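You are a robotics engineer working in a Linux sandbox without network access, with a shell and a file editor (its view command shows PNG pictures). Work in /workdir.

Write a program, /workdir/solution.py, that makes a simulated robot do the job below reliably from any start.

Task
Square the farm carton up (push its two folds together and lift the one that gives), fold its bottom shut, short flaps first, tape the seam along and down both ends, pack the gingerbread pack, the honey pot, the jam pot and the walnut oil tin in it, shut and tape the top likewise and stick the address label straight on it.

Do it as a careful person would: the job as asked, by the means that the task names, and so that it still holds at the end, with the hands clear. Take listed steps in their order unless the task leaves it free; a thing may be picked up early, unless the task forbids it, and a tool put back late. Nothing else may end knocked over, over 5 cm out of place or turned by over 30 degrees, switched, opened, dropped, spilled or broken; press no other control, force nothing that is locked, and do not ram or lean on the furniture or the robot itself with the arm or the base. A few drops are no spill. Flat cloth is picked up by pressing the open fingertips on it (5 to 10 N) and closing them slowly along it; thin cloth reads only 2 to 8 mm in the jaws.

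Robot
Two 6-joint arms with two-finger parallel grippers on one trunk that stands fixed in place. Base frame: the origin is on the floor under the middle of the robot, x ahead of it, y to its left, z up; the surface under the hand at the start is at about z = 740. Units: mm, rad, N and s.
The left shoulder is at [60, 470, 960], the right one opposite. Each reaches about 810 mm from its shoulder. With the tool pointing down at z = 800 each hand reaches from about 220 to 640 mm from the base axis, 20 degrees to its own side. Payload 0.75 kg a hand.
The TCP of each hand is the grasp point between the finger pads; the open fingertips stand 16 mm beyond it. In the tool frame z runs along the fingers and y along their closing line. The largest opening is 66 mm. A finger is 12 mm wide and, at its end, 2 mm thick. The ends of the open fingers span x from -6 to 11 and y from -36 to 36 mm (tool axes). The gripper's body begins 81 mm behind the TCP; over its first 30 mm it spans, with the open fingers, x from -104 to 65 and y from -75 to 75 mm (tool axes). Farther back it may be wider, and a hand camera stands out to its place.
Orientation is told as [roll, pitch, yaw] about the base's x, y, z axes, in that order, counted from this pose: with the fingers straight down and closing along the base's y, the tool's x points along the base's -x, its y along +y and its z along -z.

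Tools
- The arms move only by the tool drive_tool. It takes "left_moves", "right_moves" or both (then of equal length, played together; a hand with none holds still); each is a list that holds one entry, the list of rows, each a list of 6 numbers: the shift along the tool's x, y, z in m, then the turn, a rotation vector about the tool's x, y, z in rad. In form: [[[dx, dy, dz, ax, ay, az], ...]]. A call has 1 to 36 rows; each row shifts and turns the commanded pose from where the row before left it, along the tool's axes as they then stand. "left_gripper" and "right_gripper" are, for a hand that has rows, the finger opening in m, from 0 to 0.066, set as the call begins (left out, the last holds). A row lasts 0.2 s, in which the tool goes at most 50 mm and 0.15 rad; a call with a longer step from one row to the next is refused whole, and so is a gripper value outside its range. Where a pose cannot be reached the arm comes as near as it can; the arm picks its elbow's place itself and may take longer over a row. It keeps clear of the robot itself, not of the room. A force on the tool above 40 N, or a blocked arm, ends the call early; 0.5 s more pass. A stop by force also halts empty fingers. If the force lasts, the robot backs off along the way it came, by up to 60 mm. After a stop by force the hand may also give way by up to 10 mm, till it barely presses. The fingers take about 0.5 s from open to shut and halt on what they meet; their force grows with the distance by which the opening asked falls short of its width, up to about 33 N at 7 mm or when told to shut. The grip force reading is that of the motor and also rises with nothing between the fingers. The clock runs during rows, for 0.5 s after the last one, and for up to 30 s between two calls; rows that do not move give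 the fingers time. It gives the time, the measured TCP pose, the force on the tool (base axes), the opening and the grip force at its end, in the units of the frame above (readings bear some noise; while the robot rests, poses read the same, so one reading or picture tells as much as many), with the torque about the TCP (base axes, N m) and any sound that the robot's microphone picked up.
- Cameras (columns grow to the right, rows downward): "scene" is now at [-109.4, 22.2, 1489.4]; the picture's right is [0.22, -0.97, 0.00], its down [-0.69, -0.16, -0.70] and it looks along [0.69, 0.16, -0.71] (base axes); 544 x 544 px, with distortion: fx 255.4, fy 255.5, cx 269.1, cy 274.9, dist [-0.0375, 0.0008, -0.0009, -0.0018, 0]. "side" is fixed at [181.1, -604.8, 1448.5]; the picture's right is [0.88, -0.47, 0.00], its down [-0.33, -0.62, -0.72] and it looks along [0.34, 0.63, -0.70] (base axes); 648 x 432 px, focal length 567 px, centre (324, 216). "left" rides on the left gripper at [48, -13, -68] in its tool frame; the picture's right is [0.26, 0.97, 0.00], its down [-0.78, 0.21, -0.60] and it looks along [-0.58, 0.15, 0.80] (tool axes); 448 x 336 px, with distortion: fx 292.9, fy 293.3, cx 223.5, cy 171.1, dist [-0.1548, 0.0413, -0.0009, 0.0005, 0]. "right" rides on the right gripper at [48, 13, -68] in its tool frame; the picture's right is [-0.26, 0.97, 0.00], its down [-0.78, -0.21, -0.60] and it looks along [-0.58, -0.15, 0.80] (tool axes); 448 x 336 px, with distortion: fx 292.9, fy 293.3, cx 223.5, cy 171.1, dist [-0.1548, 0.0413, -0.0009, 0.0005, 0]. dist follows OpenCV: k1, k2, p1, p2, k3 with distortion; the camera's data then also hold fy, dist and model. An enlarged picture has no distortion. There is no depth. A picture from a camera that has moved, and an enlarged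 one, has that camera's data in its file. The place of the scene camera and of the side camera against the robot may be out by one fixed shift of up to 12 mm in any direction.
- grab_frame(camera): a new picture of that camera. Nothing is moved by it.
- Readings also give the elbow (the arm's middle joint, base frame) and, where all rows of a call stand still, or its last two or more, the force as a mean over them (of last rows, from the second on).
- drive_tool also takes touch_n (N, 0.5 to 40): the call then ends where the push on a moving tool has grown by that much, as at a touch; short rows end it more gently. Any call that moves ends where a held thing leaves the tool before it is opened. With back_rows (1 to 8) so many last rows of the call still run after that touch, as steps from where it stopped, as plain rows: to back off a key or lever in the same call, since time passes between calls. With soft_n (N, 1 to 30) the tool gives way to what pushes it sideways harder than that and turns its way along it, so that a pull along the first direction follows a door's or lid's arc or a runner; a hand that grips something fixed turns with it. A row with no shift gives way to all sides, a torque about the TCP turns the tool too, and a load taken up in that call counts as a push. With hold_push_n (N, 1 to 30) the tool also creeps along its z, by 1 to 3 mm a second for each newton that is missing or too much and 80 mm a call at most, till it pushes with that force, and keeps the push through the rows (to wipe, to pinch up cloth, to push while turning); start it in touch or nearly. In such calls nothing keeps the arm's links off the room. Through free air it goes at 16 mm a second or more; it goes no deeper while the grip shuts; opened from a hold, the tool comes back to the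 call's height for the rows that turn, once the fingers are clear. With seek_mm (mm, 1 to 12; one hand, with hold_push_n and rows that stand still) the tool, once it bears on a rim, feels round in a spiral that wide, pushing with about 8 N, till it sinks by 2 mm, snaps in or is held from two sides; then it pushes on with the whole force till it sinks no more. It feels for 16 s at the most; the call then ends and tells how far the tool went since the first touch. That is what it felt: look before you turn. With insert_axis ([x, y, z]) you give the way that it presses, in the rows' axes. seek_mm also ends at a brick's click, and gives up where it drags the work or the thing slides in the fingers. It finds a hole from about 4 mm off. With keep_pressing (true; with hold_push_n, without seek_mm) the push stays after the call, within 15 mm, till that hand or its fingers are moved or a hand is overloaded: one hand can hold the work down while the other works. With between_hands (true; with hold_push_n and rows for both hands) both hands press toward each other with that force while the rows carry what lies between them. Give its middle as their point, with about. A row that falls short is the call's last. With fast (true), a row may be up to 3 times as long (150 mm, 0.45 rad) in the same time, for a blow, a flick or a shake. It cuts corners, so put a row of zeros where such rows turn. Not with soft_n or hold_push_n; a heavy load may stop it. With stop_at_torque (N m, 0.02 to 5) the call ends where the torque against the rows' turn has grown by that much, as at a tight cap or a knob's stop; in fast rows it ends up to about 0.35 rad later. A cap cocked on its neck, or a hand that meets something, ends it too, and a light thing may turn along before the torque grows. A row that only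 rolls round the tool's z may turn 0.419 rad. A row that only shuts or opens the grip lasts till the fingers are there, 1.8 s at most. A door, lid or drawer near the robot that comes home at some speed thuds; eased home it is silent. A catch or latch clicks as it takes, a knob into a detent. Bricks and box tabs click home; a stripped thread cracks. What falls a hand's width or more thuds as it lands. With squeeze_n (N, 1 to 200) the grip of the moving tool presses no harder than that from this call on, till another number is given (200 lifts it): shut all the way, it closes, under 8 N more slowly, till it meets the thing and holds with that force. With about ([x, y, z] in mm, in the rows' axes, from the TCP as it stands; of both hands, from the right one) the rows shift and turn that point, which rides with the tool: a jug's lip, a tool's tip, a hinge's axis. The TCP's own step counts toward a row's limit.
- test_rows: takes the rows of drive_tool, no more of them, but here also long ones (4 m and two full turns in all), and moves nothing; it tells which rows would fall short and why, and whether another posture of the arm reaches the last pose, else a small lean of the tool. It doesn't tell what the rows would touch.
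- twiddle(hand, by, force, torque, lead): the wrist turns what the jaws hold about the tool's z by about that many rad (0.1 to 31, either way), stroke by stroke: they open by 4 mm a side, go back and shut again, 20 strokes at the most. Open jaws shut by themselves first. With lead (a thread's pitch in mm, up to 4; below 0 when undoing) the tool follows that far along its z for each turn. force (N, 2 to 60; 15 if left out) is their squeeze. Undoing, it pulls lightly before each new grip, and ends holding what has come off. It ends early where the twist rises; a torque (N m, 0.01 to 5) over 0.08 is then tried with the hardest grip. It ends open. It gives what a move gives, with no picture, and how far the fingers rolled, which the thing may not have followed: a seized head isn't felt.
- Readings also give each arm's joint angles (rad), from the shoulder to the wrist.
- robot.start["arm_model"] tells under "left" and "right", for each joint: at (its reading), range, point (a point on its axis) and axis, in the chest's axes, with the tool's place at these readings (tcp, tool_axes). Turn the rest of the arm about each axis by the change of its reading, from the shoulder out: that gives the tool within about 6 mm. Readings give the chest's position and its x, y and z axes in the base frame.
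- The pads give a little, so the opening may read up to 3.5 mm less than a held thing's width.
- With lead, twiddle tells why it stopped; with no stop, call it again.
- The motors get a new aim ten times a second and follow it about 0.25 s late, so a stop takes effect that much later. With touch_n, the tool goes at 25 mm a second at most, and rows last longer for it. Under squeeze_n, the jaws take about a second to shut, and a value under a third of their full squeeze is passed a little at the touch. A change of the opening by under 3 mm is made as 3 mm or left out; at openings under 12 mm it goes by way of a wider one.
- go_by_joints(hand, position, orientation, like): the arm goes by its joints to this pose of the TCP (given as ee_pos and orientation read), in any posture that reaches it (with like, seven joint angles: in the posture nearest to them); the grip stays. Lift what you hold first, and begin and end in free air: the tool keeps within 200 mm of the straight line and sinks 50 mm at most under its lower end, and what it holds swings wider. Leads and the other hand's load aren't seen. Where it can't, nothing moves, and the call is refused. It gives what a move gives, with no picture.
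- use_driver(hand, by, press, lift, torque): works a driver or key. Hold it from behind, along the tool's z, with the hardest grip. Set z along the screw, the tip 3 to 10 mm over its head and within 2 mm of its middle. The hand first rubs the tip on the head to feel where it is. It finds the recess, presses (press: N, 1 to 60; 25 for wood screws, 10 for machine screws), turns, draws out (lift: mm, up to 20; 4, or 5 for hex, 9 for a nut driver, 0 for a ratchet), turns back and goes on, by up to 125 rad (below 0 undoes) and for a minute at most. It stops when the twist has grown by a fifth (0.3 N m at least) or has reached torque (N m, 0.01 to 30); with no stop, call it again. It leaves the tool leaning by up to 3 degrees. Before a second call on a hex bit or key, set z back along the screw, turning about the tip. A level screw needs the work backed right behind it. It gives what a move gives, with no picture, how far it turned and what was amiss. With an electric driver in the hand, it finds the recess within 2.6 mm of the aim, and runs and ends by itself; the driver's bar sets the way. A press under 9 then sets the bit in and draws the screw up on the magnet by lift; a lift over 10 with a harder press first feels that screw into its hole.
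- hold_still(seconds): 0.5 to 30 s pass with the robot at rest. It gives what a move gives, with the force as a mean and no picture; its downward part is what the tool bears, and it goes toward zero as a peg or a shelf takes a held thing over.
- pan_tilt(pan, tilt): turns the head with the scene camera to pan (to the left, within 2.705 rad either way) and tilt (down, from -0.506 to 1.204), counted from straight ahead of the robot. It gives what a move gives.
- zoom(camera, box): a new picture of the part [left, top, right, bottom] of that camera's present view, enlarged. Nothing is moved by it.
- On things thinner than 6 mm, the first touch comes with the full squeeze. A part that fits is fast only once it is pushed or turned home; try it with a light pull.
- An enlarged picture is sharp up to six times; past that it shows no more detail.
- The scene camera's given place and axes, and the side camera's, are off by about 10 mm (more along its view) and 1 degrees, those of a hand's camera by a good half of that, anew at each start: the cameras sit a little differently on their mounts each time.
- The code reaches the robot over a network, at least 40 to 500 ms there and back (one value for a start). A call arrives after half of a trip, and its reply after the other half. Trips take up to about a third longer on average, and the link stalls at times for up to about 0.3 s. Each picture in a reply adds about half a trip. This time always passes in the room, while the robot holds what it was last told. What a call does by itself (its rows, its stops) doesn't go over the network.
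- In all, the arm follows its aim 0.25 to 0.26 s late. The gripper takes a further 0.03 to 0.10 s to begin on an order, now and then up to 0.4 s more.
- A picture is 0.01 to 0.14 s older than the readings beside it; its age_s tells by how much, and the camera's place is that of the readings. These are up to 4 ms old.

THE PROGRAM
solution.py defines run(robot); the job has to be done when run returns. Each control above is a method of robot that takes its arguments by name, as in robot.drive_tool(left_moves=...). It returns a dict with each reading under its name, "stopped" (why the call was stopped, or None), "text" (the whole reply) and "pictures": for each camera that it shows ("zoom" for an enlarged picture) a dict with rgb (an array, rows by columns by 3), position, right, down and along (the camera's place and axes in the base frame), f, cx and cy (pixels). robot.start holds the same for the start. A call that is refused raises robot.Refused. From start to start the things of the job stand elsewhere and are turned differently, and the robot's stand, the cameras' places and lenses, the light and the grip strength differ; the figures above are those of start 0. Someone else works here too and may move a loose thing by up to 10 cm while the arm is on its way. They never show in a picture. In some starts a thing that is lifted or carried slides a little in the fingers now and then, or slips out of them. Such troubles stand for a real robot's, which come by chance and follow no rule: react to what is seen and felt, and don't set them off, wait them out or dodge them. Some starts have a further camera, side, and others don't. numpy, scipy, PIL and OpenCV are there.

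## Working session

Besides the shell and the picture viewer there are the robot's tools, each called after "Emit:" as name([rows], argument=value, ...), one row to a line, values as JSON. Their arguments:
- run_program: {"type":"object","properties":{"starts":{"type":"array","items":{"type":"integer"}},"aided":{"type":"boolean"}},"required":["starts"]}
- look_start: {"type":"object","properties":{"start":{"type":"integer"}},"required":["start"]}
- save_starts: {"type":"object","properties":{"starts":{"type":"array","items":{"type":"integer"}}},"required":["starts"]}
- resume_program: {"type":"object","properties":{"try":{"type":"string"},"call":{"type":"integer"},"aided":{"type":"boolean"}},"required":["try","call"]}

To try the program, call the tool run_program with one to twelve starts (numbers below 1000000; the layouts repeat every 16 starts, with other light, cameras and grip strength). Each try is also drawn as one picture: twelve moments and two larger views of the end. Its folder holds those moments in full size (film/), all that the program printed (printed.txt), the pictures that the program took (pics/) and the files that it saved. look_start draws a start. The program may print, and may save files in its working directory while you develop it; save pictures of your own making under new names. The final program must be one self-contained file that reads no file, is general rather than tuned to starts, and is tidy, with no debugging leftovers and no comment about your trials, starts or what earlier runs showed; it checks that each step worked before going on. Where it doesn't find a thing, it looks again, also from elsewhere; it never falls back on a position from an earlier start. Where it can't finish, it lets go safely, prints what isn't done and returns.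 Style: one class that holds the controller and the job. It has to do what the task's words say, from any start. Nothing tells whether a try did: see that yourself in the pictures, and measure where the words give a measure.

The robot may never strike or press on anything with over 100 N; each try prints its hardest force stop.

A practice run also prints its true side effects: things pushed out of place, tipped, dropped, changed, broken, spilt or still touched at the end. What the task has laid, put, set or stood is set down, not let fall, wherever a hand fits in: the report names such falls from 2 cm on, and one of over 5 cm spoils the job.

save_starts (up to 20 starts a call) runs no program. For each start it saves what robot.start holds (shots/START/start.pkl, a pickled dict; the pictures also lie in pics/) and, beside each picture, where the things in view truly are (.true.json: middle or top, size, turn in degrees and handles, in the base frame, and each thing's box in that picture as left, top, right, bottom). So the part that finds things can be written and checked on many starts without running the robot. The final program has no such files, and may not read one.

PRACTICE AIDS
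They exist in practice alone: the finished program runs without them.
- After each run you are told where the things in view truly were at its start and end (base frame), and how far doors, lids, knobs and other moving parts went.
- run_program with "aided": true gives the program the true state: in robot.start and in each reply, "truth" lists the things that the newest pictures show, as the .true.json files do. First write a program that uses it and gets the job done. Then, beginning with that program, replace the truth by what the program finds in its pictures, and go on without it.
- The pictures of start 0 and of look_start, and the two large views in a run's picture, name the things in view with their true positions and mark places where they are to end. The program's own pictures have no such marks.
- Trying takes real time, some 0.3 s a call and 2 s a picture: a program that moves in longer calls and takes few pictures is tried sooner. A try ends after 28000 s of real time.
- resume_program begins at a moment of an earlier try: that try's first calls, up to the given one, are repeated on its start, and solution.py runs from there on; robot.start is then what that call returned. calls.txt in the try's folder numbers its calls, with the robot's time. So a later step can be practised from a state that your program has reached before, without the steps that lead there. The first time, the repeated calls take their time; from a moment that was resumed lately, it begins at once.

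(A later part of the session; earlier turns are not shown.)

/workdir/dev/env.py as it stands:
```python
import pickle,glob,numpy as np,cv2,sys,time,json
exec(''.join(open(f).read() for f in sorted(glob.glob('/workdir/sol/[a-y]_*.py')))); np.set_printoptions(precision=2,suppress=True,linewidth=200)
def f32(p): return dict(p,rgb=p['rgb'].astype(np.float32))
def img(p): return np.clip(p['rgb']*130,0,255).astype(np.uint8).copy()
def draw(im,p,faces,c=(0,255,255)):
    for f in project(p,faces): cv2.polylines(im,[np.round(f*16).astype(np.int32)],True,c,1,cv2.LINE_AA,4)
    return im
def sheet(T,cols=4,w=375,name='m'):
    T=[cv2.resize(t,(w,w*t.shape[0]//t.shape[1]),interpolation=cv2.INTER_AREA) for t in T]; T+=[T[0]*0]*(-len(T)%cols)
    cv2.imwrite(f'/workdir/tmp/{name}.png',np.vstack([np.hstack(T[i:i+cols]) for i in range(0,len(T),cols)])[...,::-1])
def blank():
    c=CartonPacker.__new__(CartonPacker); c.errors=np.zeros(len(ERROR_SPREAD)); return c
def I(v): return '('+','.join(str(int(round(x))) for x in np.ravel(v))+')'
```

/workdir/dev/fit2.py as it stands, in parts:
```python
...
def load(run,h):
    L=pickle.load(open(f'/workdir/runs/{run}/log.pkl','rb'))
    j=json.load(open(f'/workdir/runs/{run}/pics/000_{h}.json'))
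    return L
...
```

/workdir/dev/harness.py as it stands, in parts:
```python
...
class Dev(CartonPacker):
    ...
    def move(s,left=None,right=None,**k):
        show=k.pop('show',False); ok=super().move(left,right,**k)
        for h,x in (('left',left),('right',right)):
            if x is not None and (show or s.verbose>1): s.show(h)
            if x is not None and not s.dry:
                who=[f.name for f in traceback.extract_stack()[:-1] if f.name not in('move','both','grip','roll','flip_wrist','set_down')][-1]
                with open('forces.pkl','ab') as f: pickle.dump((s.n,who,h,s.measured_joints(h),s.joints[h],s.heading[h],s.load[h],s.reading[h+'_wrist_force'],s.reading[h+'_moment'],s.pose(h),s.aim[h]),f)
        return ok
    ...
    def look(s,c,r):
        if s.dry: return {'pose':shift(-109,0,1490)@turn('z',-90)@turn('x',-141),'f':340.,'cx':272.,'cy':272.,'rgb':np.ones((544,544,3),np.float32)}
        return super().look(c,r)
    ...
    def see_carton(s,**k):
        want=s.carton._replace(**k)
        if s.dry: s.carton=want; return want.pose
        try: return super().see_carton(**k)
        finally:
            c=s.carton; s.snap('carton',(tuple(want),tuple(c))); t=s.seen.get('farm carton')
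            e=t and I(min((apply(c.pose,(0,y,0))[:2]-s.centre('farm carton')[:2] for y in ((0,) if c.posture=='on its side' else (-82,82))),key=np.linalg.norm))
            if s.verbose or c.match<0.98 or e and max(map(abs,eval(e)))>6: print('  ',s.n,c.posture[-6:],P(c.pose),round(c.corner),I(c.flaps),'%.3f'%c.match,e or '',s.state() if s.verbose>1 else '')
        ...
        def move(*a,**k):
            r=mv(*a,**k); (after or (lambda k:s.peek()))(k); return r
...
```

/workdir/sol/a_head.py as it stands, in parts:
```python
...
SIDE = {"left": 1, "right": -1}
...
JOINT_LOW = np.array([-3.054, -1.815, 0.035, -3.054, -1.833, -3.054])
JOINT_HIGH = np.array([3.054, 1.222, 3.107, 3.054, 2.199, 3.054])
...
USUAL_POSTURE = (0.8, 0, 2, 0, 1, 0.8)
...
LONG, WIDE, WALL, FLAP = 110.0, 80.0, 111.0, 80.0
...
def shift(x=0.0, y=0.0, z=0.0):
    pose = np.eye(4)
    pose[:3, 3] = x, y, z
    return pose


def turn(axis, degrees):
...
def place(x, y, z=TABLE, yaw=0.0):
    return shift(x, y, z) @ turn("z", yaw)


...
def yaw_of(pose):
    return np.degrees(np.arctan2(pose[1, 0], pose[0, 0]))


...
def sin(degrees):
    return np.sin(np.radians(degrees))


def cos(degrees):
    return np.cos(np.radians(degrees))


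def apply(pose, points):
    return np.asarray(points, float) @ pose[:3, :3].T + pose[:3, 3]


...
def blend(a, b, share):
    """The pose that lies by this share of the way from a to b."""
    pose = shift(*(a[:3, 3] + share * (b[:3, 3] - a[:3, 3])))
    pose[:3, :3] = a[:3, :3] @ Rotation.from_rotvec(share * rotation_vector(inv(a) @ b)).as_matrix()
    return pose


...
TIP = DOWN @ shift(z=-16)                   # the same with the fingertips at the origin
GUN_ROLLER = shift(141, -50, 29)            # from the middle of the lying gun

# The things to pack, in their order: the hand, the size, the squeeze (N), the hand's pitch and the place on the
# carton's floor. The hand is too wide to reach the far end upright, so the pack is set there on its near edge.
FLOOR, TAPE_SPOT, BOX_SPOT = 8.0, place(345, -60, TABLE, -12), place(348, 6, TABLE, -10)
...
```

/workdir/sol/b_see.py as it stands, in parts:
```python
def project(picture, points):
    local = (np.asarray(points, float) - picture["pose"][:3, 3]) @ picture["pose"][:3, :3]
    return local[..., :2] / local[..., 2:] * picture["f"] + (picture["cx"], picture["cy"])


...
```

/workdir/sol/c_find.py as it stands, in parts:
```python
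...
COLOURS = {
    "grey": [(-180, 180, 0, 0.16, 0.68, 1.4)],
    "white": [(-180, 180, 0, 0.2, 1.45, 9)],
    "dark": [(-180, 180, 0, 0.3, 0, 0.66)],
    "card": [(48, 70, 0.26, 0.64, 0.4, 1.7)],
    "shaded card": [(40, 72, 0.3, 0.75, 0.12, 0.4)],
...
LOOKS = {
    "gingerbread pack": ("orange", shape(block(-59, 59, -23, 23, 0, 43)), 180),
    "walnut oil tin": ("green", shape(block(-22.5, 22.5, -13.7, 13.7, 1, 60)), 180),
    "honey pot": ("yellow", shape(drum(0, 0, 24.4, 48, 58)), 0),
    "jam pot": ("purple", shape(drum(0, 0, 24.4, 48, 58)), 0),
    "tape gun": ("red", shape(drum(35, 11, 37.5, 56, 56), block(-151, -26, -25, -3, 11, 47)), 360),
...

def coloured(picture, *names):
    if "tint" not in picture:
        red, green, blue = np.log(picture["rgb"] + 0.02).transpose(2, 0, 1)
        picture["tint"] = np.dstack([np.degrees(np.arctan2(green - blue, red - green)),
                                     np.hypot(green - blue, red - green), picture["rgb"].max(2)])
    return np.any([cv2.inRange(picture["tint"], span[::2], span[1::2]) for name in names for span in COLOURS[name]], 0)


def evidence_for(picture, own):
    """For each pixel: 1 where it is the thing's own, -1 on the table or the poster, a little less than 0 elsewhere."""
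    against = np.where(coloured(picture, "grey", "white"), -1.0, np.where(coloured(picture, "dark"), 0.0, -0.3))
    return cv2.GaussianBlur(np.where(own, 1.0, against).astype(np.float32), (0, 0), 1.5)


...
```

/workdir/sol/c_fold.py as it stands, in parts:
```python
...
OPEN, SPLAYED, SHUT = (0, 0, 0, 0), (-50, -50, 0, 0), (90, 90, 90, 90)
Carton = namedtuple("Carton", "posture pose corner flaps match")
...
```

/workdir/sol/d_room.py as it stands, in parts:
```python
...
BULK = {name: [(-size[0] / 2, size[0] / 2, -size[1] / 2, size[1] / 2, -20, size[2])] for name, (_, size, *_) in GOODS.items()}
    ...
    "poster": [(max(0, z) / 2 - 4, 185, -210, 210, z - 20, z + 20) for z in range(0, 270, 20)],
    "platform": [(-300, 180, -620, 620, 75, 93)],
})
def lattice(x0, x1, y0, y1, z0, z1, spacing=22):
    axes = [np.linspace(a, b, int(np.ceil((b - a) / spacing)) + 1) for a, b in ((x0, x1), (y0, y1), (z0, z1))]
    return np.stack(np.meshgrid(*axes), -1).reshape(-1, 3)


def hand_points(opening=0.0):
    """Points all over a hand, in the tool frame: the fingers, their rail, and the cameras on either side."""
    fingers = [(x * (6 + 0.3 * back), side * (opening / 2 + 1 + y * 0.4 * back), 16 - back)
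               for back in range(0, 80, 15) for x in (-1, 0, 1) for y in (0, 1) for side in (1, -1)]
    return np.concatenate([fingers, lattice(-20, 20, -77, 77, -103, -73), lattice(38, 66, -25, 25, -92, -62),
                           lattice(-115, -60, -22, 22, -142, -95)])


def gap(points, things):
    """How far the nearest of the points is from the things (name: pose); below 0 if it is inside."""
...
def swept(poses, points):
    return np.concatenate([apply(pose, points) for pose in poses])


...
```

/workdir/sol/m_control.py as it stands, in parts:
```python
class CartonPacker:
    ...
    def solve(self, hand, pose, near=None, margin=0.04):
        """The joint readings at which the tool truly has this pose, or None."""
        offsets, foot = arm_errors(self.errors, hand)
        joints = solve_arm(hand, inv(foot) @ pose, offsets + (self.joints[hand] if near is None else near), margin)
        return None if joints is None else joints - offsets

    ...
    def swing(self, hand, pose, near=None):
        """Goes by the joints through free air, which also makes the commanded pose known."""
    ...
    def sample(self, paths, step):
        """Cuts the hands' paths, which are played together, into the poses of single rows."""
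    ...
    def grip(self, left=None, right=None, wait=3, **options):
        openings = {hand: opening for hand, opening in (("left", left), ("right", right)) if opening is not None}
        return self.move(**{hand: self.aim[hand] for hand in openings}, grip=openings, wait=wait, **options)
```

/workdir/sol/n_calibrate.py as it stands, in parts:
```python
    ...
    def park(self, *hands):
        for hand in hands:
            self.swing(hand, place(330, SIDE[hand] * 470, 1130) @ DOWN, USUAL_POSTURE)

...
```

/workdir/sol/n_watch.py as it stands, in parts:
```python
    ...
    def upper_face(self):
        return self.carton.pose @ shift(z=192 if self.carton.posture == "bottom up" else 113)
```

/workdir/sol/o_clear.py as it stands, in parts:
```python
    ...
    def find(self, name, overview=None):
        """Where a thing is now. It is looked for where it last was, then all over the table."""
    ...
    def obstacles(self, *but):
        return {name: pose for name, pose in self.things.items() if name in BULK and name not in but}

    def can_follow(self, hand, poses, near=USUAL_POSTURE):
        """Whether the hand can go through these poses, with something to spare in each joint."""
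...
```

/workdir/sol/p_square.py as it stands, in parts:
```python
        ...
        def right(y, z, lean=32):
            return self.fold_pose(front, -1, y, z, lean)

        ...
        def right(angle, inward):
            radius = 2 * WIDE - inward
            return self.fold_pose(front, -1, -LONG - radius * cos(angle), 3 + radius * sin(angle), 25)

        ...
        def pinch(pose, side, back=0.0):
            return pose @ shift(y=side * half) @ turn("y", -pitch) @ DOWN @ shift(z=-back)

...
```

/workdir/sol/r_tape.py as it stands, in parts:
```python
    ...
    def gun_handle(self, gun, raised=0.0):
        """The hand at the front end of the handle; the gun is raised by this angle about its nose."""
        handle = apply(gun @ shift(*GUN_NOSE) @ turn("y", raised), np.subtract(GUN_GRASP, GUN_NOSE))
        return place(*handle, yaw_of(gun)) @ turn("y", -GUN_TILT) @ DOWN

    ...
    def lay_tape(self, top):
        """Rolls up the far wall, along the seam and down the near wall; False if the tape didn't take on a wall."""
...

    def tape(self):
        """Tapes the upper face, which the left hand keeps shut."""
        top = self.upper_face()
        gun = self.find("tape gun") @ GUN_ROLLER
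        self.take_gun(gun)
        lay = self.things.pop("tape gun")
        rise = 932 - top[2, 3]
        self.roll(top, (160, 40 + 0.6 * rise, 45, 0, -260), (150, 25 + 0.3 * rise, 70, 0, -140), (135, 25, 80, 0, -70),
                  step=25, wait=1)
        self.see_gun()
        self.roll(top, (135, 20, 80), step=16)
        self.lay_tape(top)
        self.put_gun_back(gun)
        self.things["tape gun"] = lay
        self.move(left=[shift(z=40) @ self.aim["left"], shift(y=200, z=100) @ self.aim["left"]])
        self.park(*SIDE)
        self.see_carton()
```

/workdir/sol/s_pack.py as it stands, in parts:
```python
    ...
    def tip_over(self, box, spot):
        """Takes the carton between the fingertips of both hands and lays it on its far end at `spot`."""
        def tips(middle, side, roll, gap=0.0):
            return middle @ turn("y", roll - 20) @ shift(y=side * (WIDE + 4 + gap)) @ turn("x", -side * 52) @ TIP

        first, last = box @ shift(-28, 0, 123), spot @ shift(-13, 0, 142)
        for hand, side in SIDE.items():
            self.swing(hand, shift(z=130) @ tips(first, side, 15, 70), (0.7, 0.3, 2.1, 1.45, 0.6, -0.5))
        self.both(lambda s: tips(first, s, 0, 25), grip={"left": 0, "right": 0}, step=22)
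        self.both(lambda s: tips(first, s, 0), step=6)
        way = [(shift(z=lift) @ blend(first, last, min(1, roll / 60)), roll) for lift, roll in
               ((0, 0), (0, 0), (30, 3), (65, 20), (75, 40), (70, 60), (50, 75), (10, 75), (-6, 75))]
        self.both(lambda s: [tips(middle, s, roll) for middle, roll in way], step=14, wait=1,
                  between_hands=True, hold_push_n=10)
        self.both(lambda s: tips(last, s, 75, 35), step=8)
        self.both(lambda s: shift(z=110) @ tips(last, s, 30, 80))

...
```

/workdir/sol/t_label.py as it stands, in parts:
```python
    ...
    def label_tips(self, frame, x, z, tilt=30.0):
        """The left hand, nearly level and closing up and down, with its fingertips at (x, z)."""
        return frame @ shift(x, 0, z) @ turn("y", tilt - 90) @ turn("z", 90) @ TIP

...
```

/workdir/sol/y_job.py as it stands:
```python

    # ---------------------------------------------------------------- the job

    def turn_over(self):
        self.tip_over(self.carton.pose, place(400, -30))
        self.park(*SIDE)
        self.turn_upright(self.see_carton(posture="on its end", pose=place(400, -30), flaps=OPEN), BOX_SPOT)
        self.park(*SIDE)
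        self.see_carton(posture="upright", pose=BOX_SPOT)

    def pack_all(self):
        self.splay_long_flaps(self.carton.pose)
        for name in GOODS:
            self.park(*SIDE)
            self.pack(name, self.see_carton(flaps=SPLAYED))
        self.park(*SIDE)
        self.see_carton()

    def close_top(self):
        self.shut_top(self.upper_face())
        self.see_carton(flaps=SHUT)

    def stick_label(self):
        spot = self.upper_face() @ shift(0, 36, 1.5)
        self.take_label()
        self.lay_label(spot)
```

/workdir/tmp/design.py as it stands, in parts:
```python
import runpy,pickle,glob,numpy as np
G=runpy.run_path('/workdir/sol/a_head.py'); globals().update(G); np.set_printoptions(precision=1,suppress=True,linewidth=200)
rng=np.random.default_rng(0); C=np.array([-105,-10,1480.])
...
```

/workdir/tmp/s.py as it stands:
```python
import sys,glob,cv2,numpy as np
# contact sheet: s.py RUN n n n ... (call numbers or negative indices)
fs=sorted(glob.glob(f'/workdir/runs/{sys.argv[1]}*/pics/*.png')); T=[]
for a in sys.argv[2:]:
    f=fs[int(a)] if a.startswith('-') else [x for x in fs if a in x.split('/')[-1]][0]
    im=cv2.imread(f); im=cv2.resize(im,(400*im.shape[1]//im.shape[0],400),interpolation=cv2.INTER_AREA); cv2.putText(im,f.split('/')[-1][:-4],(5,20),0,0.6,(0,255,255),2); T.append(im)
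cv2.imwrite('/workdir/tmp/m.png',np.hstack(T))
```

Emit:
resume_program(try="103_start3", call=307, aided=true)

```text
start 3: the program ran to its end; ended at 610 s after 15 calls; force stops 0; side effects: none; picture: runs/106_start3/film.png
truly, at the start (base frame, mm): gingerbread pack middle [309.0, 289.0, 761.0], turned -1.0 degrees; farm carton inside top [437.0, -23.0, 823.0], turned -173.0 degrees; honey pot middle [238.0, -318.0, 769.0], turned 131.0 degrees; jam pot middle [433.0, -260.0, 769.0], turned -171.0 degrees; walnut oil tin middle [292.0, 142.0, 774.0], turned -47.0 degrees; address label middle [483.0, 212.0, 815.0], turned -63.0 degrees; label feeder middle [512.0, 227.0, 777.0], turned -63.0 degrees; farm carton front bottom flap middle [431.0, 24.0, 742.0], turned to 0.0 degrees (shut 90.0, open 0.0); farm carton left bottom flap middle [462.0, 24.0, 748.0], turned to 0.0 degrees (shut 90.0, open 0.0); farm carton back bottom flap middle [273.0, 4.0, 751.0], turned to 0.0 degrees (shut 90.0, open 0.0); farm carton back wall middle [285.0, -92.0, 751.0], turned to 178.0 degrees (shut 90.0, open 0.0); farm carton back top flap middle [297.0, -188.0, 751.0], turned to 0.0 degrees (shut 90.0, open 0.0); farm carton left wall middle [473.0, -68.0, 748.0], turned to 2.0 degrees (shut 90.0, open 0.0); farm carton front top flap middle [455.0, -167.0, 742.0], turned to 0.0 degrees (shut 90.0, open 0.0); farm carton left top flap middle [485.0, -160.0, 748.0], turned to 0.0 degrees (shut 90.0, open 0.0)
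truly, at the end (base frame, mm): farm carton middle [314.0, -114.0, 853.0], turned 91.0 degrees; gingerbread pack middle [429.0, 356.0, 761.0], turned 46.0 degrees; farm carton inside top [362.0, -32.0, 857.0], turned 91.0 degrees; honey pot middle [530.0, -332.0, 769.0], turned 131.0 degrees; jam pot middle [431.0, -357.0, 769.0], turned -171.0 degrees; walnut oil tin middle [329.0, 382.0, 774.0], turned -45.0 degrees; address label middle [483.0, 212.0, 815.0], turned -63.0 degrees; red tape gun middle [354.0, -502.0, 769.0], turned -2.0 degrees
truly, parts that move: farm carton front bottom flap turns from 90 (shut) to 0 (open) degrees: 0 at the start, -9.8 to 90.3 on the way, 90.1 at the end; farm carton left bottom flap turns from 90 (shut) to 0 (open) degrees: 0 at the start, 0 to 114.7 on the way, 89.9 at the end; farm carton back bottom flap turns from 90 (shut) to 0 (open) degrees: 0 at the start, -11.2 to 90.3 on the way, 90.2 at the end; farm carton back wall turns from 90 (shut) to 0 (open) degrees: 178 at the start, 49.5 to 178 on the way, 92.4 at the end; farm carton back top flap turns from 90 (shut) to 0 (open) degrees: 0 at the start, -3.1 to 13.7 on the way, 0.2 at the end; farm carton left wall turns from 90 (shut) to 0 (open) degrees: 2 at the start, 2 to 130.5 on the way, 87.6 at the end; farm carton front top flap turns from 90 (shut) to 0 (open) degrees: 0 at the start, -0.7 to 9.6 on the way, 0.8 at the end; farm carton left top flap turns from 90 (shut) to 0 (open) degrees: 0 at the start, 0 to 0.1 on the way, 0.1 at the end
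#310 l p(347,60,872) e(-1,0,-1) r(0,0,0) F(2,-1,4) w0.0
#310 r p(297,-179,872) e(-2,0,0) r(0,0,0) F(2,1,5) w0.0
    311 ('(336,-145,876)', -12.0, 90)
#312 l p(344,36,871) e(0,1,-1) r(0,0,0) F(-5,9,3) w0.0
#312 r p(305,-155,871) e(0,-1,-1) r(0,0,0) F(-5,-9,2) w0.0
    313 ('(336,-145,876)', -12.0, 90)
#314 l p(401,68,875) e(6,1,-7) r(1,0,1) F(-3,18,5) w0.0
#314 r p(405,-127,877) e(10,0,-4) r(-1,0,-1) F(-2,-16,5) w0.0
    315 ('(399,-111,864)', 176.0, 88)
#316 l p(393,88,886) e(-2,-13,-1) r(0,0,0) F(11,-6,-5) w0.0
#316 r p(397,-148,885) e(2,14,-3) r(0,0,0) F(10,5,-6) w0.0
    317 ('(314,-114,853)', 91.0, 88)
#318 l p(388,135,1001) e(-1,-11,-1) r(0,0,0) F(11,-4,0) w0.0
#318 r p(392,-193,998) e(4,14,-4) r(-1,0,0) F(11,4,0) w0.0
    319 ('(314,-114,853)', 91.0, 88)
    322 ('(314,-114,853)', 91.0, 88)
```

```bash
cd /workdir; python3 tmp/s.py 106 -6 -5 -4 -3 2>&1 | tail -1
```

```text
(no output)
```

View /workdir/tmp/m.png

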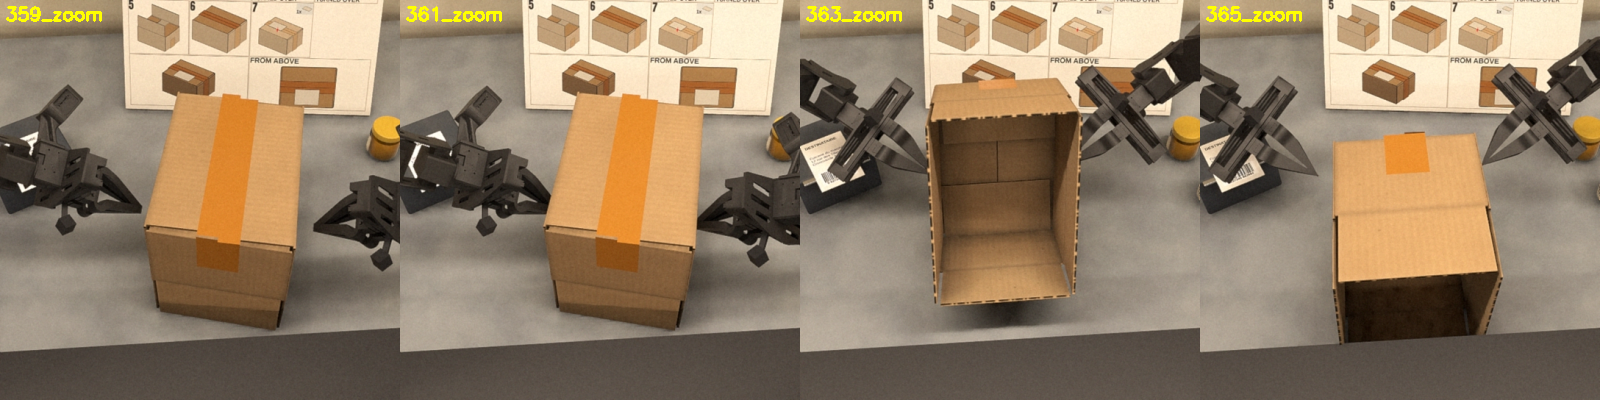

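```bash
cd /workdir; python3 - <<'E'
p='sol/s_pack.py'; s=open(p).read()
s=s.replace('''        """Takes the carton between the fingertips of both hands and lays it on its far end at `spot`."""''','''        """Takes the carton between the fingertips of both hands and lays it on its far end at `spot`.

        It hangs a little short of the quarter turn, so that the flaps land first and it is laid down over them.
        """''')
s=s.replace("first, last = box @ shift(-28, 0, 123), spot @ shift(-13, 0, 142)","first, last = box @ shift(-28, 0, 135), spot @ shift(0, 0, 144)")
s=s.replace('''        way = [(shift(z=lift) @ blend(first, last, min(1, roll / 60)), roll) for lift, roll in
               ((0, 0), (0, 0), (30, 3), (65, 20), (75, 40), (70, 60), (50, 75), (10, 75), (-6, 75))]''','''        way = [(shift(-back, 0, lift) @ blend(first, last, min(1, roll / 60)), roll) for back, lift, roll in
               ((0, 0, 0), (0, 0, 0), (0, 30, 3), (10, 65, 20), (25, 78, 40), (45, 75, 60), (55, 55, 75),
                (45, 32, 75), (22, 17, 75), (0, 0, 75))]''')
open(p,'w').write(s)
p='sol/y_job.py'; s=open(p).read()
s=s.replace("place(400, -30)","place(410, -30)")
open(p,'w').write(s)
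p='sol/r_tape.py'; s=open(p).read()
s=s.replace('''    def tape(self):''','''    def tape_lies(self):
        """Whether tape is seen all along the seam and down the near wall; it is more strongly coloured than card."""
        top = self.upper_face()
        picture = self.look(top[:3, 3], 170)

        def strength(x0, x1, z0, z1, y):
            return np.median(sample(tint(picture)[..., 1], project(picture, apply(top, lattice(x0, x1, y - 12, y + 12, z0, z1, 4)))))

        stretches = [(x, x + 32, 0, 0) for x in range(-96, 96, 32)] + [(-LONG - 2, -LONG - 2, -30, -12)]
        return all(strength(*stretch, 0) > 0.12 + min(strength(*stretch, y) for y in (-52, 52)) for stretch in stretches)

    def tape(self):''')
s=s.replace("        self.lay_tape(top)\n","        taken = self.lay_tape(top)\n").replace("        self.see_carton()\n","        self.see_carton()\n        return taken and self.tape_lies()\n")
open(p,'w').write(s)
p='sol/c_find.py'; s=open(p).read()
a=s.index('def coloured'); b=s.index('def evidence_for')
s=s[:a]+'''def tint(picture):
    """The picture as hue, saturation and brightness."""
    if "tint" not in picture:
        red, green, blue = np.log(picture["rgb"] + 0.02).transpose(2, 0, 1)
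        picture["tint"] = np.dstack([np.degrees(np.arctan2(green - blue, red - green)),
                                     np.hypot(green - blue, red - green), picture["rgb"].max(2)])
    return picture["tint"]


def coloured(picture, *names):
    return np.any([cv2.inRange(tint(picture), span[::2], span[1::2]) for name in names for span in COLOURS[name]], 0)


'''+s[b:]
open(p,'w').write(s)
E
cat tmp/t4.py | head -30; python3 - <<'E'
exec(open('dev/env.py').read())
L=pickle.load(open('dev/lay.pkl','rb'))
for n in range(16):
    t=L[n]; print(n,*[f"{k[:5]}{I([*t[k][:2,3],yaw_of(t[k])])}" for k in ('label','poster','tape gun')])
E
```

```text
exec(open('/workdir/dev/mock.py').read())
for n in (map(int,sys.argv[1:]) if sys.argv[1:] else range(16)):
    m=Mock(n); t0=time.time(); r=''
    try:
        m.park(*SIDE); flat,along=m.make_room(); r=f"OK {along} gap{gap(m.work_points(flat,along),m.obstacles(*GOODS)):.0f}"
        for name in GOODS: m.pack(name,place(352,-15))
    except Failed as e: r+=f' FAIL {e}'
    print(n,*m.out,r,f'{time.time()-t0:.0f}s')
0 label(545,270,-12) poste(721,45,-2) tape (455,-436,4)
1 label(548,150,0) poste(760,-171,3) tape (478,-558,6)
2 label(556,194,0) poste(684,27,4) tape (498,-454,2)
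3 label(483,211,27) poste(642,-123,-6) tape (349,-500,-1)
4 label(533,188,24) poste(640,0,0) tape (414,-443,4)
5 label(473,260,9) poste(651,-160,8) tape (398,-516,10)
6 label(384,306,14) poste(540,17,6) tape (398,-383,10)
7 label(470,191,-4) poste(724,-112,-3) tape (426,-564,6)
8 label(547,197,6) poste(766,-132,3) tape (466,-510,6)
9 label(448,257,15) poste(615,79,-7) tape (466,-489,-9)
10 label(539,67,9) poste(593,-219,-14) tape (430,-586,-8)
11 label(538,275,-32) poste(568,-187,0) tape (344,-482,-8)
12 label(514,202,3) poste(743,-119,1) tape (422,-518,5)
13 label(521,265,16) poste(587,-122,15) tape (452,-415,5)
14 label(639,120,25) poste(673,-263,10) tape (529,-605,-4)
15 label(475,213,1) poste(540,-124,8) tape (462,-470,-4)
```

```bash
cd /workdir; tail -8 runs/103_start6/printed.txt | cut -c1-250; tail -7 runs/103_start6/calls.txt | cut -c1-120; python3 - <<'E'
exec(open('dev/env.py').read())
L=pickle.load(open('dev/lay.pkl','rb')); c=blank(); c.joints={'left':USUAL_POSTURE}
BULK['carton']=[(-113,113,-83,83,-20,115)]
HP=hand_points(24)
for n in (6,9,5,10,14,7,3,11,1):
  edge=L[n]['label']@shift(-50,0,75); print(n)
  for tilt in (30,42):
    o=[]
    for x,z in ((-40,90),(-25,0),(11,0),(-20,25),(-60,80)):
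        p=c.label_tips(edge,x,z,tilt); q=c.solve('left',p,USUAL_POSTURE)
        w=apply(p,(0,0,-200))
        o.append(f"{gap(apply(p,HP),{'platform':place(0,0)}):.0f}/{gap(apply(p,HP),{'carton':BOX_SPOT}):.0f} "+('none' if q is None else f"j3={q[2]:.1f} j5={q[4]:.1f} m{np.minimum(q-JOINT_LOW,JOINT_HIGH-q).min():.2f}"))
    print('  ',tilt,' | '.join(o))
E
```

```text
== cal 60   pry 102 117 (322,21,-5) 7.8 True (15)
== squared 126 == standing 141 == shut 204     gun (-205,33,-4) (0,0,0) (1,-1,-1)
== taped 237 216:r 217:rr 218:rr 223:r 224:rr 225:rr 226:r 227:snap
== over 262 == packed 334 == topshut 357     gun (-215,33,3) (0,-11,3) (-2,0,-5)
== taped2 390 370:r 371:rrr 373:rr 376:r 377:rr 378:rr 379:rsnapr 380:snap FAILED label a pose was out of reach ['stick_label', 'take_label', 'move', 'move']
#393 l p(296,284,857) e(0,0,0) r(0,0,0) F(0,-4,4) w24.1
#393 r p(330,-471,1133) e(0,0,0) r(0,0,0) F(3,1,-3) w49.6
     bb=90 bt=90 bw=92 ft=90 lb=90 lt=90 rt=90 rw=88 ('(363,-89,797)', 172.0, 90)
390 787.9 s zoom
391 788.2 s zoom
392 792.4 s go_by_joints
393 793.7 s drive_tool
394 793.8 s grab_frame
395 794.0 s zoom
396 794.2 s grab_frame
6
   30 50/116 j3=2.5 j5=-1.2 m0.60 | -0/95 j3=2.5 j5=1.1 m0.59 | 25/100 j3=2.5 j5=-1.0 m0.60 | -0/96 j3=2.5 j5=-1.1 m0.58 | 40/111 j3=2.5 j5=-1.2 m0.59
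   42 74/127 j3=2.5 j5=-1.0 m0.64 | 1/96 j3=2.5 j5=-0.8 m0.59 | 26/104 j3=2.5 j5=-0.8 m0.62 | 19/101 j3=2.5 j5=-0.9 m0.59 | 64/120 j3=2.5 j5=-1.0 m0.62
9
   30 76/82 j3=2.2 j5=-1.1 m0.74 | 48/45 j3=2.2 j5=-1.0 m0.74 | 72/61 j3=2.2 j5=-1.0 m0.73 | 59/51 j3=2.3 j5=-1.0 m0.81 | 58/71 j3=2.3 j5=-1.1 m0.71
   42 97/93 j3=2.2 j5=-1.0 m0.87 | 56/51 j3=2.2 j5=-0.8 m0.85 | 90/66 j3=2.2 j5=-0.8 m0.83 | 67/63 j3=2.2 j5=-0.8 m0.88 | 78/85 j3=2.2 j5=-1.0 m0.85
5
   30 89/98 j3=2.3 j5=-1.0 m0.79 | 69/67 j3=2.3 j5=-0.9 m0.76 | 99/79 j3=2.3 j5=-0.9 m0.74 | 81/71 j3=2.3 j5=-0.9 m0.80 | 69/86 j3=2.3 j5=-1.0 m0.76
   42 112/111 j3=2.3 j5=-0.8 m0.86 | 78/71 j3=2.3 j5=-0.7 m0.83 | 113/83 j3=2.2 j5=-0.7 m0.84 | 88/81 j3=2.3 j5=-0.7 m0.84 | 92/99 j3=2.3 j5=-0.8 m0.82
10
   30 143/28 j3=1.4 j5=-1.1 m0.57 | 129/-62 j3=1.4 j5=-1.0 m0.38 | 163/-58 j3=1.4 j5=-1.0 m0.35 | 143/-37 j3=1.4 j5=-1.0 m0.43 | 121/18 j3=1.5 j5=-1.1 m0.57
   42 160/40 j3=1.4 j5=-1.1 m0.60 | 144/-39 j3=1.4 j5=-0.9 m0.43 | 179/-38 j3=1.3 j5=-0.9 m0.39 | 152/-19 j3=1.4 j5=-1.0 m0.47 | 138/30 j3=1.4 j5=1.1 m0.08
14
   30 236/28 j3=0.9 j5=-1.3 m0.27 | 213/-27 j3=0.9 j5=-1.2 m0.11 | 245/-6 j3=0.8 j5=-1.2 m0.06 | 224/-22 j3=0.9 j5=-1.2 m0.15 | 215/18 j3=0.9 j5=-1.3 m0.28
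   42 260/52 j3=0.8 j5=-1.3 m0.28 | 234/-19 j3=0.8 j5=-1.2 m0.15 | 265/-5 j3=0.7 j5=-1.2 m0.09 | 247/-10 j3=0.8 j5=-1.2 m0.18 | 239/42 j3=0.8 j5=-1.3 m0.30
7
   30 87/76 j3=2.3 j5=-0.8 m0.80 | 73/34 j3=2.3 j5=-0.9 m0.75 | 108/38 j3=2.2 j5=-0.8 m0.72 | 77/38 j3=2.3 j5=-0.8 m0.82 | 66/66 j3=2.4 j5=-0.9 m0.76
   42 110/91 j3=2.2 j5=-0.7 m0.88 | 74/37 j3=2.2 j5=-0.6 m0.85 | 110/41 j3=2.1 j5=-0.6 m0.81 | 84/43 j3=2.2 j5=-0.6 m0.88 | 89/81 j3=2.3 j5=-0.7 m0.83
3
   30 109/28 j3=1.8 j5=-1.3 m0.55 | 67/-12 j3=1.8 j5=-1.2 m0.54 | 94/2 j3=1.8 j5=-1.1 m0.54 | 88/-2 j3=1.8 j5=-1.2 m0.61 | 89/18 j3=1.8 j5=-1.3 m0.52
   42 130/52 j3=1.7 j5=1.2 m0.35 | 97/-4 j3=1.8 j5=-1.0 m0.63 | 121/15 j3=1.8 j5=-1.0 m0.62 | 111/6 j3=1.8 j5=-1.1 m0.69 | 110/42 j3=1.8 j5=1.2 m0.40
11
   30 165/229 j3=2.5 j5=-0.5 m0.63 | 165/205 j3=2.4 j5=-0.8 m0.67 | 195/191 j3=2.3 j5=-0.7 m0.76 | 169/207 j3=2.4 j5=-0.7 m0.68 | 145/233 j3=2.5 j5=-0.6 m0.56
   42 180/232 j3=2.3 j5=0.3 m0.76 | 166/201 j3=2.3 j5=-0.4 m0.76 | 196/187 j3=2.2 j5=-0.3 m0.84 | 172/204 j3=2.3 j5=-0.3 m0.78 | 160/236 j3=2.4 j5=0.3 m0.68
1
   30 151/47 j3=2.0 j5=-0.8 m0.85 | 151/-3 j3=1.9 j5=-0.8 m0.61 | 186/3 j3=1.8 j5=-0.8 m0.56 | 156/3 j3=1.9 j5=-0.8 m0.67 | 129/39 j3=2.0 j5=-0.8 m0.85
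   42 167/65 j3=1.9 j5=-0.7 m0.89 | 153/3 j3=1.9 j5=-0.6 m0.67 | 189/8 j3=1.8 j5=-0.6 m0.62 | 161/19 j3=1.8 j5=-0.6 m0.72 | 145/54 j3=1.9 j5=-0.7 m0.90
```

```bash
cd /workdir
cat > sol/t_label.py <<'E'

    # ---------------------------------------------------------------- the label

    def label_tips(self, pinch, x, z, tilt=30.0):
        """The left hand, nearly level and closing up and down, with its fingertips at (x, z) from the pinch."""
        return pinch @ shift(x, 0, z) @ turn("y", tilt - 90) @ turn("z", 90) @ TIP

    def peeling(self, pinch):
        """The hand's way to the label's end that stands out over the feeder, and away with it."""
        return [self.label_tips(pinch, *at) for at in ((-45, 90), (-32, 0), (0, 0), (-1, 6), (-28, 28), (-60, 85))]

    def plan_label(self, label):
        """How far askew to pinch the label, and how far the carton has to give way for that."""
        def cost(plan):
            askew, aside = plan
            way = self.peeling(label @ LABEL_END @ turn("z", askew))
            points = swept(way, hand_points(24))
            room = min(gap(points, {"carton": shift(y=-aside) @ self.carton.pose}) + 12, gap(points, self.obstacles(*LOOKS)))
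            return 1000 * (not self.can_follow("left", way)) + 20 * max(0, 32 - room) + aside + 40 * (aside > 0) + abs(askew + 25)

        return min(itertools.product(range(-55, 1, 5), range(0, 141, 20)), key=cost)

    def push_aside(self, by):
        """Slides the packed carton to the right."""
        def tips(y, z=55):
            return self.carton.pose @ shift(0, WIDE + 4, z) @ place(0, y, 0, -yaw_of(self.carton.pose)) @ turn("x", -38) @ TIP

        self.swing("left", tips(30, 200), USUAL_POSTURE)
        self.move(left=tips(20), grip={"left": 0}, step=20)
        self.move(left=tips(-by - 6), step=8, wait=1)
        self.move(left=[tips(30 - by), tips(50 - by, 200)], step=20)
        self.park("left")
        self.see_carton(pose=shift(y=-by) @ self.carton.pose)

    def take_label(self, pinch):
        way = self.peeling(pinch)
        self.swing("left", way[0], USUAL_POSTURE)
        self.move(left=way[1], grip={"left": 24}, step=20)
        self.move(left=way[2], step=8, wait=1)
        self.grip(left=0)
        self.move(left=way[3:5], step=6)
        self.move(left=way[5], step=12)

    def lay_label(self, spot, askew):
        """Touches the label's free end down first, lays it along and presses it on with the right hand."""
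        def tips(*at):
            return self.label_tips(spot @ shift(LABEL_END[0, 3] + 6) @ turn("z", askew), *at)

        def dab(x, y, z):
            return spot @ shift(x, y, z) @ turn("x", 25) @ turn("z", -90) @ TIP

        self.move(left=[shift(z=70) @ self.aim["left"], tips(16, 110)])
        self.move(left=tips(16, 56), step=8)
        self.move(left=[tips(7, 40), tips(2, 24), tips(0, 8, 28)], step=5, wait=1)
        self.swing("right", dab(30, -6, 90), USUAL_POSTURE)
        self.move(right=dab(30, 0, 15), grip={"right": 0})
        self.move(right=dab(30, 0, -7), step=5, wait=1)
        self.grip(left=16)
        self.move(left=tips(-42, 12, 28), step=6)
        self.move(left=[tips(-70, 80, 28), shift(y=200) @ tips(-30, 160, 50)])
        self.move(right=dab(30, 0, 14), step=12)
        for x, y in ((0, 0), (-38, 0), (-38, 21), (0, 21), (38, 21), (38, -21), (0, -21), (-38, -21)):
            self.move(right=[dab(x, y, 14), dab(x, y, 5), dab(x, y, -6)], step=9, wait=1)
            self.move(right=dab(x, y, 14), step=12)
        self.move(right=dab(0, -80, 120))
        self.park(*SIDE)
E
python3 - <<'E'
p='sol/y_job.py'; s=open(p).read()
a=s.index('    def stick_label')
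s=s[:a]+'''    def stick_label(self):
        askew, aside = self.plan_label(self.find("label"))
        if aside:
            self.push_aside(aside)
        self.take_label(self.find("label") @ LABEL_END @ turn("z", askew))
        self.lay_label(self.upper_face() @ shift(0, 36, 1.5), askew)
'''
open(p,'w').write(s)
p='sol/a_head.py'; s=open(p).read()
s=s.replace("GUN_ROLLER = shift(141, -50, 29)            # from the middle of the lying gun\n","GUN_ROLLER = shift(141, -50, 29)            # from the middle of the lying gun\nLABEL_END = shift(-39, 0, 75)               # where the label is pinched, from the table under its middle\n")
open(p,'w').write(s)
p='sol/d_room.py'; s=open(p).read()
s=s.replace('''    "platform":''','''    "carton": [(-LONG - 3, LONG + 3, -WIDE - 3, WIDE + 3, -20, WALL + 4)],
    "platform":''')
open(p,'w').write(s)
E
python3 - <<'E'
exec(open('dev/env.py').read())
L=pickle.load(open('dev/lay.pkl','rb')); c=blank(); c.joints={'left':USUAL_POSTURE}
c.carton=Carton('upright',BOX_SPOT,90,SHUT,1)
for n in range(16):
    c.things=L[n]; t=time.time(); a,b=c.plan_label(L[n]['label']); way=c.peeling(L[n]['label']@LABEL_END@turn('z',a)); pts=swept(way,hand_points(24))
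    print(n,a,b,c.can_follow('left',way),round(gap(pts,{'carton':shift(y=-b)@BOX_SPOT})),round(gap(pts,c.obstacles(*LOOKS))),'%.1f'%(time.time()-t),end=' | ')
E
for n in 6 10 11 14 3; do echo "-- $n"; python3 dev/strain.py $n | grep "FAIL\|^taped2\|^shut \|^topshut"; done
```

```text
0 -25 0 True 179 164 0.2 | 1 -25 0 True 40 150 0.2 | 2 -25 0 True 85 158 0.2 | 3 -25 0 True 25 89 0.2 | 4 -30 0 True 31 129 0.2 | 5 -25 0 True 117 81 0.2 | 6 -25 0 True 138 3 0.2 | 7 -25 0 True 74 88 0.3 | 8 -25 0 True 73 144 0.2 | 9 -25 0 True 99 57 0.2 | 10 -55 40 True 23 178 0.2 | 11 -25 0 True 221 196 0.2 | 12 -25 0 True 79 117 0.2 | 13 -25 0 True 117 118 0.3 | 14 -50 0 True 22 241 0.2 | 15 -25 0 True 87 87 0.2 | -- 6
FAIL the right hand can't reach [ 365. -406.  760.] ['tape', 'take_gun', 'move', 'move', 'plan_rows', 'plan_rows']
-- 10
FAIL the left hand can't reach [294. 152. 978.] ['stick_label', 'lay_label', 'move', 'move', 'plan_rows', 'plan_rows']
shut     take_gun           r F 24 j3=2.40 m0.71(j3) gap 111 |
shut     tape               r F 36 j3=1.21 m0.81(j3) gap 204 | l F 25 j3=1.62 m0.85(j2) gap 165 |
shut     lay_tape           r F 51 j3=0.91 m0.46(j6) gap 130 | l F 33 j3=1.23 m0.66(j2) gap 125 |
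shut     press_on_wall      r F 43 j3=1.05 m0.70(j5) gap 140 |
shut     put_gun_back       r F 25 j3=1.67 m0.62(j5) gap 111 |
topshut  take_gun           r F 24 j3=2.40 m0.71(j3) gap 111 |
topshut  tape               r F 39 j3=1.19 m0.76(j2) gap 204 | l F 22 j3=1.95 m0.87(j2) gap 112 |
topshut  lay_tape           r F 59 j3=0.82 m0.41(j6) gap  51 | l F 25 j3=1.68 m0.75(j2) gap  59 |
topshut  press_on_wall      r F 51 j3=0.93 m0.48(j2) gap  61 |
topshut  put_gun_back       r F 25 j3=1.67 m0.62(j5) gap 111 |
taped2   push_aside         l F 24 j3=1.82 m0.66(j2) gap 109 |
taped2   take_label         l F 25 j3=1.82 m0.56(j2) gap 178 |
taped2   lay_label          l F 22 j3=1.99 m0.62(j6) gap  51 | r F 12 j3=1.43 m0.55(j6) gap 147 |
-- 11
FAIL the right hand can't reach [ 306. -494.  808.] ['tape', 'take_gun', 'move', 'move', 'plan_rows', 'plan_rows']
shut     take_gun           r F 21 j3=2.74 m0.33(j3) gap  40 |
-- 14
FAIL the left hand can't reach [289. 189. 978.] ['stick_label', 'lay_label', 'move', 'move', 'plan_rows', 'plan_rows']
shut     take_gun           r F 22 j3=2.00 m0.69(j2) gap 212 |
shut     tape               r F 36 j3=1.21 m0.81(j3) gap 264 | l F 25 j3=1.62 m0.85(j2) gap 165 |
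shut     lay_tape           r F 51 j3=0.91 m0.46(j6) gap 130 | l F 33 j3=1.23 m0.66(j2) gap 125 |
shut     press_on_wall      r F 43 j3=1.05 m0.70(j5) gap 140 |
shut     put_gun_back       r F 25 j3=1.67 m0.62(j5) gap 212 |
topshut  take_gun           r F 22 j3=2.00 m0.69(j2) gap 212 |
topshut  tape               r F 39 j3=1.19 m0.76(j2) gap 243 | l F 22 j3=1.95 m0.87(j2) gap 112 |
topshut  lay_tape           r F 59 j3=0.82 m0.41(j6) gap  51 | l F 25 j3=1.68 m0.75(j2) gap  59 |
topshut  press_on_wall      r F 51 j3=0.93 m0.48(j2) gap  61 |
topshut  put_gun_back       r F 25 j3=1.67 m0.62(j5) gap 212 |
taped2   take_label         l F 28 j3=1.55 m0.44(j2) gap 241 |
taped2   lay_label          l F 24 j3=1.83 m0.67(j3) gap  39 | r F 12 j3=1.24 m0.47(j6) gap 147 |
-- 3
FAIL the right hand can't reach [ 312. -516.  760.] ['tape', 'take_gun', 'move', 'move', 'plan_rows', 'plan_rows']
shut     take_gun           r F 21 j3=2.71 m0.37(j3) gap  48 |
```

```bash
cd /workdir; python3 dev/strain.py 10 DETAIL=47 2>&1 | grep "lay_tape r\|press_on_wall r" | grep "j3=.*(" | awk 'NR%2==1' | head -24; python3 - <<'E'
exec(open('dev/env.py').read())
L=pickle.load(open('dev/lay.pkl','rb')); c=blank(); c.joints={'left':USUAL_POSTURE,'right':USUAL_POSTURE}
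for n in range(16):
    gun=L[n]['tape gun']@GUN_ROLLER; o=[]
    for GUN_TILT in (25,12,0):
        ps=[shift(z=z)@c.gun_handle(gun) for z in (150,60,0)]+[c.gun_handle(gun,25),shift(z=100)@c.gun_handle(gun,25)]
        qs=[c.solve('right',p,(0.8,0,2,0,1,0.8)) for p in ps]
        o.append(' '.join('%5.2f'%(q[4]*np.cos(q[3])) for q in qs)+' lat %.2f'%(qs[2][4]*np.sin(qs[2][3])))
    print(n,' | '.join(o))
edge=L[6]['label']@LABEL_END
for a in range(-55,1,10):
    way=c.peeling(edge@turn('z',a)); print(a,c.can_follow('left',way),[round(gap(apply(p,hand_points(24)),{'platform':place(0,0)})) for p in way],[c.solve('left',p,(0.8,0,2,0,-1,0))[3:5].round(1) for p in way[:3]])
E
```

```text
    lay_tape r F47 j3=0.97 (497,-83,1095) z [-0.07  0.82 -0.57]
    lay_tape r F49 j3=0.94 (497,-83,1104) z [-0.07  0.82 -0.57]
    press_on_wall r F48 j3=0.98 (500,-12,998) z [-0.05  0.81 -0.59]
    press_on_wall r F49 j3=0.96 (500,-12,998) z [-0.06  0.81 -0.58]
    press_on_wall r F51 j3=0.93 (500,-12,998) z [-0.09  0.82 -0.57]
    lay_tape r F50 j3=0.84 (500,-12,1025) z [-0.1   0.82 -0.57]
    lay_tape r F55 j3=0.86 (499,-11,1031) z [-0.08  0.81 -0.58]
    lay_tape r F50 j3=0.92 (495,-11,1034) z [-0.03  0.81 -0.59]
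0  0.52  0.17 -0.05  0.27  0.63 lat 0.02 |  0.82  0.51  0.32  0.61  0.94 lat 0.01 |  1.08  0.80  0.62  0.90  1.20 lat 0.00
1  0.59  0.28  0.10  0.37  0.69 lat 0.20 |  0.88  0.59  0.42  0.69  0.99 lat 0.09 |  1.13  0.87  0.71  0.96  1.25 lat 0.00
2  0.54  0.23  0.04  0.33  0.66 lat 0.02 |  0.86  0.58  0.40  0.67  0.98 lat 0.01 |  1.13  0.87  0.71  0.97  1.26 lat 0.00
3  0.56  0.07 -0.27  0.18  0.66 lat 0.10 |  0.81  0.40  0.11  0.50  0.91 lat 0.04 |  1.02  0.66  0.41  0.76  1.13 lat 0.00
4  0.51  0.12 -0.14  0.23  0.62 lat 0.03 |  0.80  0.46  0.23  0.55  0.91 lat 0.01 |  1.05  0.74  0.54  0.83  1.16 lat 0.00
5  0.56  0.17 -0.08  0.26  0.66 lat 0.22 |  0.82  0.47  0.25  0.56  0.92 lat 0.09 |  1.04  0.73  0.53  0.82  1.15 lat 0.00
6  0.51  0.11 -0.16  0.22  0.62 lat -0.02 |  0.80  0.45  0.22  0.54  0.91 lat -0.01 |  1.04  0.72  0.52  0.82  1.15 lat 0.00
7  0.57  0.23  0.01  0.32  0.67 lat 0.23 |  0.84  0.53  0.33  0.62  0.95 lat 0.10 |  1.07  0.78  0.60  0.88  1.19 lat 0.00
8  0.55  0.22  0.01  0.31  0.66 lat 0.14 |  0.84  0.54  0.36  0.64  0.96 lat 0.06 |  1.10  0.83  0.66  0.92  1.22 lat 0.00
9  0.52  0.19 -0.03  0.29  0.64 lat -0.04 |  0.83  0.52  0.33  0.62  0.94 lat -0.02 |  1.09  0.81  0.64  0.91  1.21 lat 0.00
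10  0.53  0.18 -0.04  0.28  0.64 lat 0.12 |  0.82  0.51  0.31  0.61  0.94 lat 0.05 |  1.08  0.79  0.61  0.89  1.19 lat 0.00
11  0.57  0.06 -0.31  0.17  0.66 lat -0.03 |  0.81  0.39  0.09  0.49  0.91 lat -0.01 |  1.02  0.65  0.40  0.75  1.13 lat 0.00
12  0.54  0.17 -0.07  0.27  0.64 lat 0.16 |  0.82  0.49  0.28  0.58  0.93 lat 0.07 |  1.06  0.76  0.57  0.85  1.17 lat 0.00
13  0.52  0.17 -0.05  0.27  0.63 lat -0.01 |  0.82  0.51  0.31  0.61  0.94 lat -0.00 |  1.08  0.80  0.62  0.89  1.20 lat 0.00
14  0.62  0.35  0.19  0.44  0.74 lat 0.13 |  0.94  0.69  0.53  0.78  1.06 lat 0.06 |  1.23  0.98  0.84  1.09  1.36 lat 0.00
15  0.52  0.18 -0.04  0.28  0.64 lat -0.02 |  0.83  0.52  0.32  0.62  0.94 lat -0.01 |  1.09  0.81  0.63  0.90  1.21 lat 0.00
-55 False [59, 23, 45, 45, 25, 49] [array([-0.9, -0.6]), array([-0.4, -1.2]), array([-0.4, -1.1])]
-45 False [53, 10, 35, 34, 11, 45] [array([ 0. , -0.4]), array([ 0. , -1.2]), array([ 0. , -1.1])]
-35 False [51, 7, 28, 26, 3, 45] [array([ 0.9, -0.6]), array([ 0.5, -1.1]), array([ 0.4, -1.1])]
-25 True [50, 3, 24, 22, 3, 45] [array([ 1.4, -0.8]), array([ 0.9, -1.1]), array([ 0.8, -1. ])]
-15 True [50, 3, 25, 23, 3, 45] [array([ 1.6, -1. ]), array([ 1.2, -1. ]), array([ 1.1, -1. ])]
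-5 True [50, 2, 24, 22, 3, 45] [array([ 1.8, -1.1]), array([ 1.5, -1. ]), array([ 1.4, -1. ])]
```

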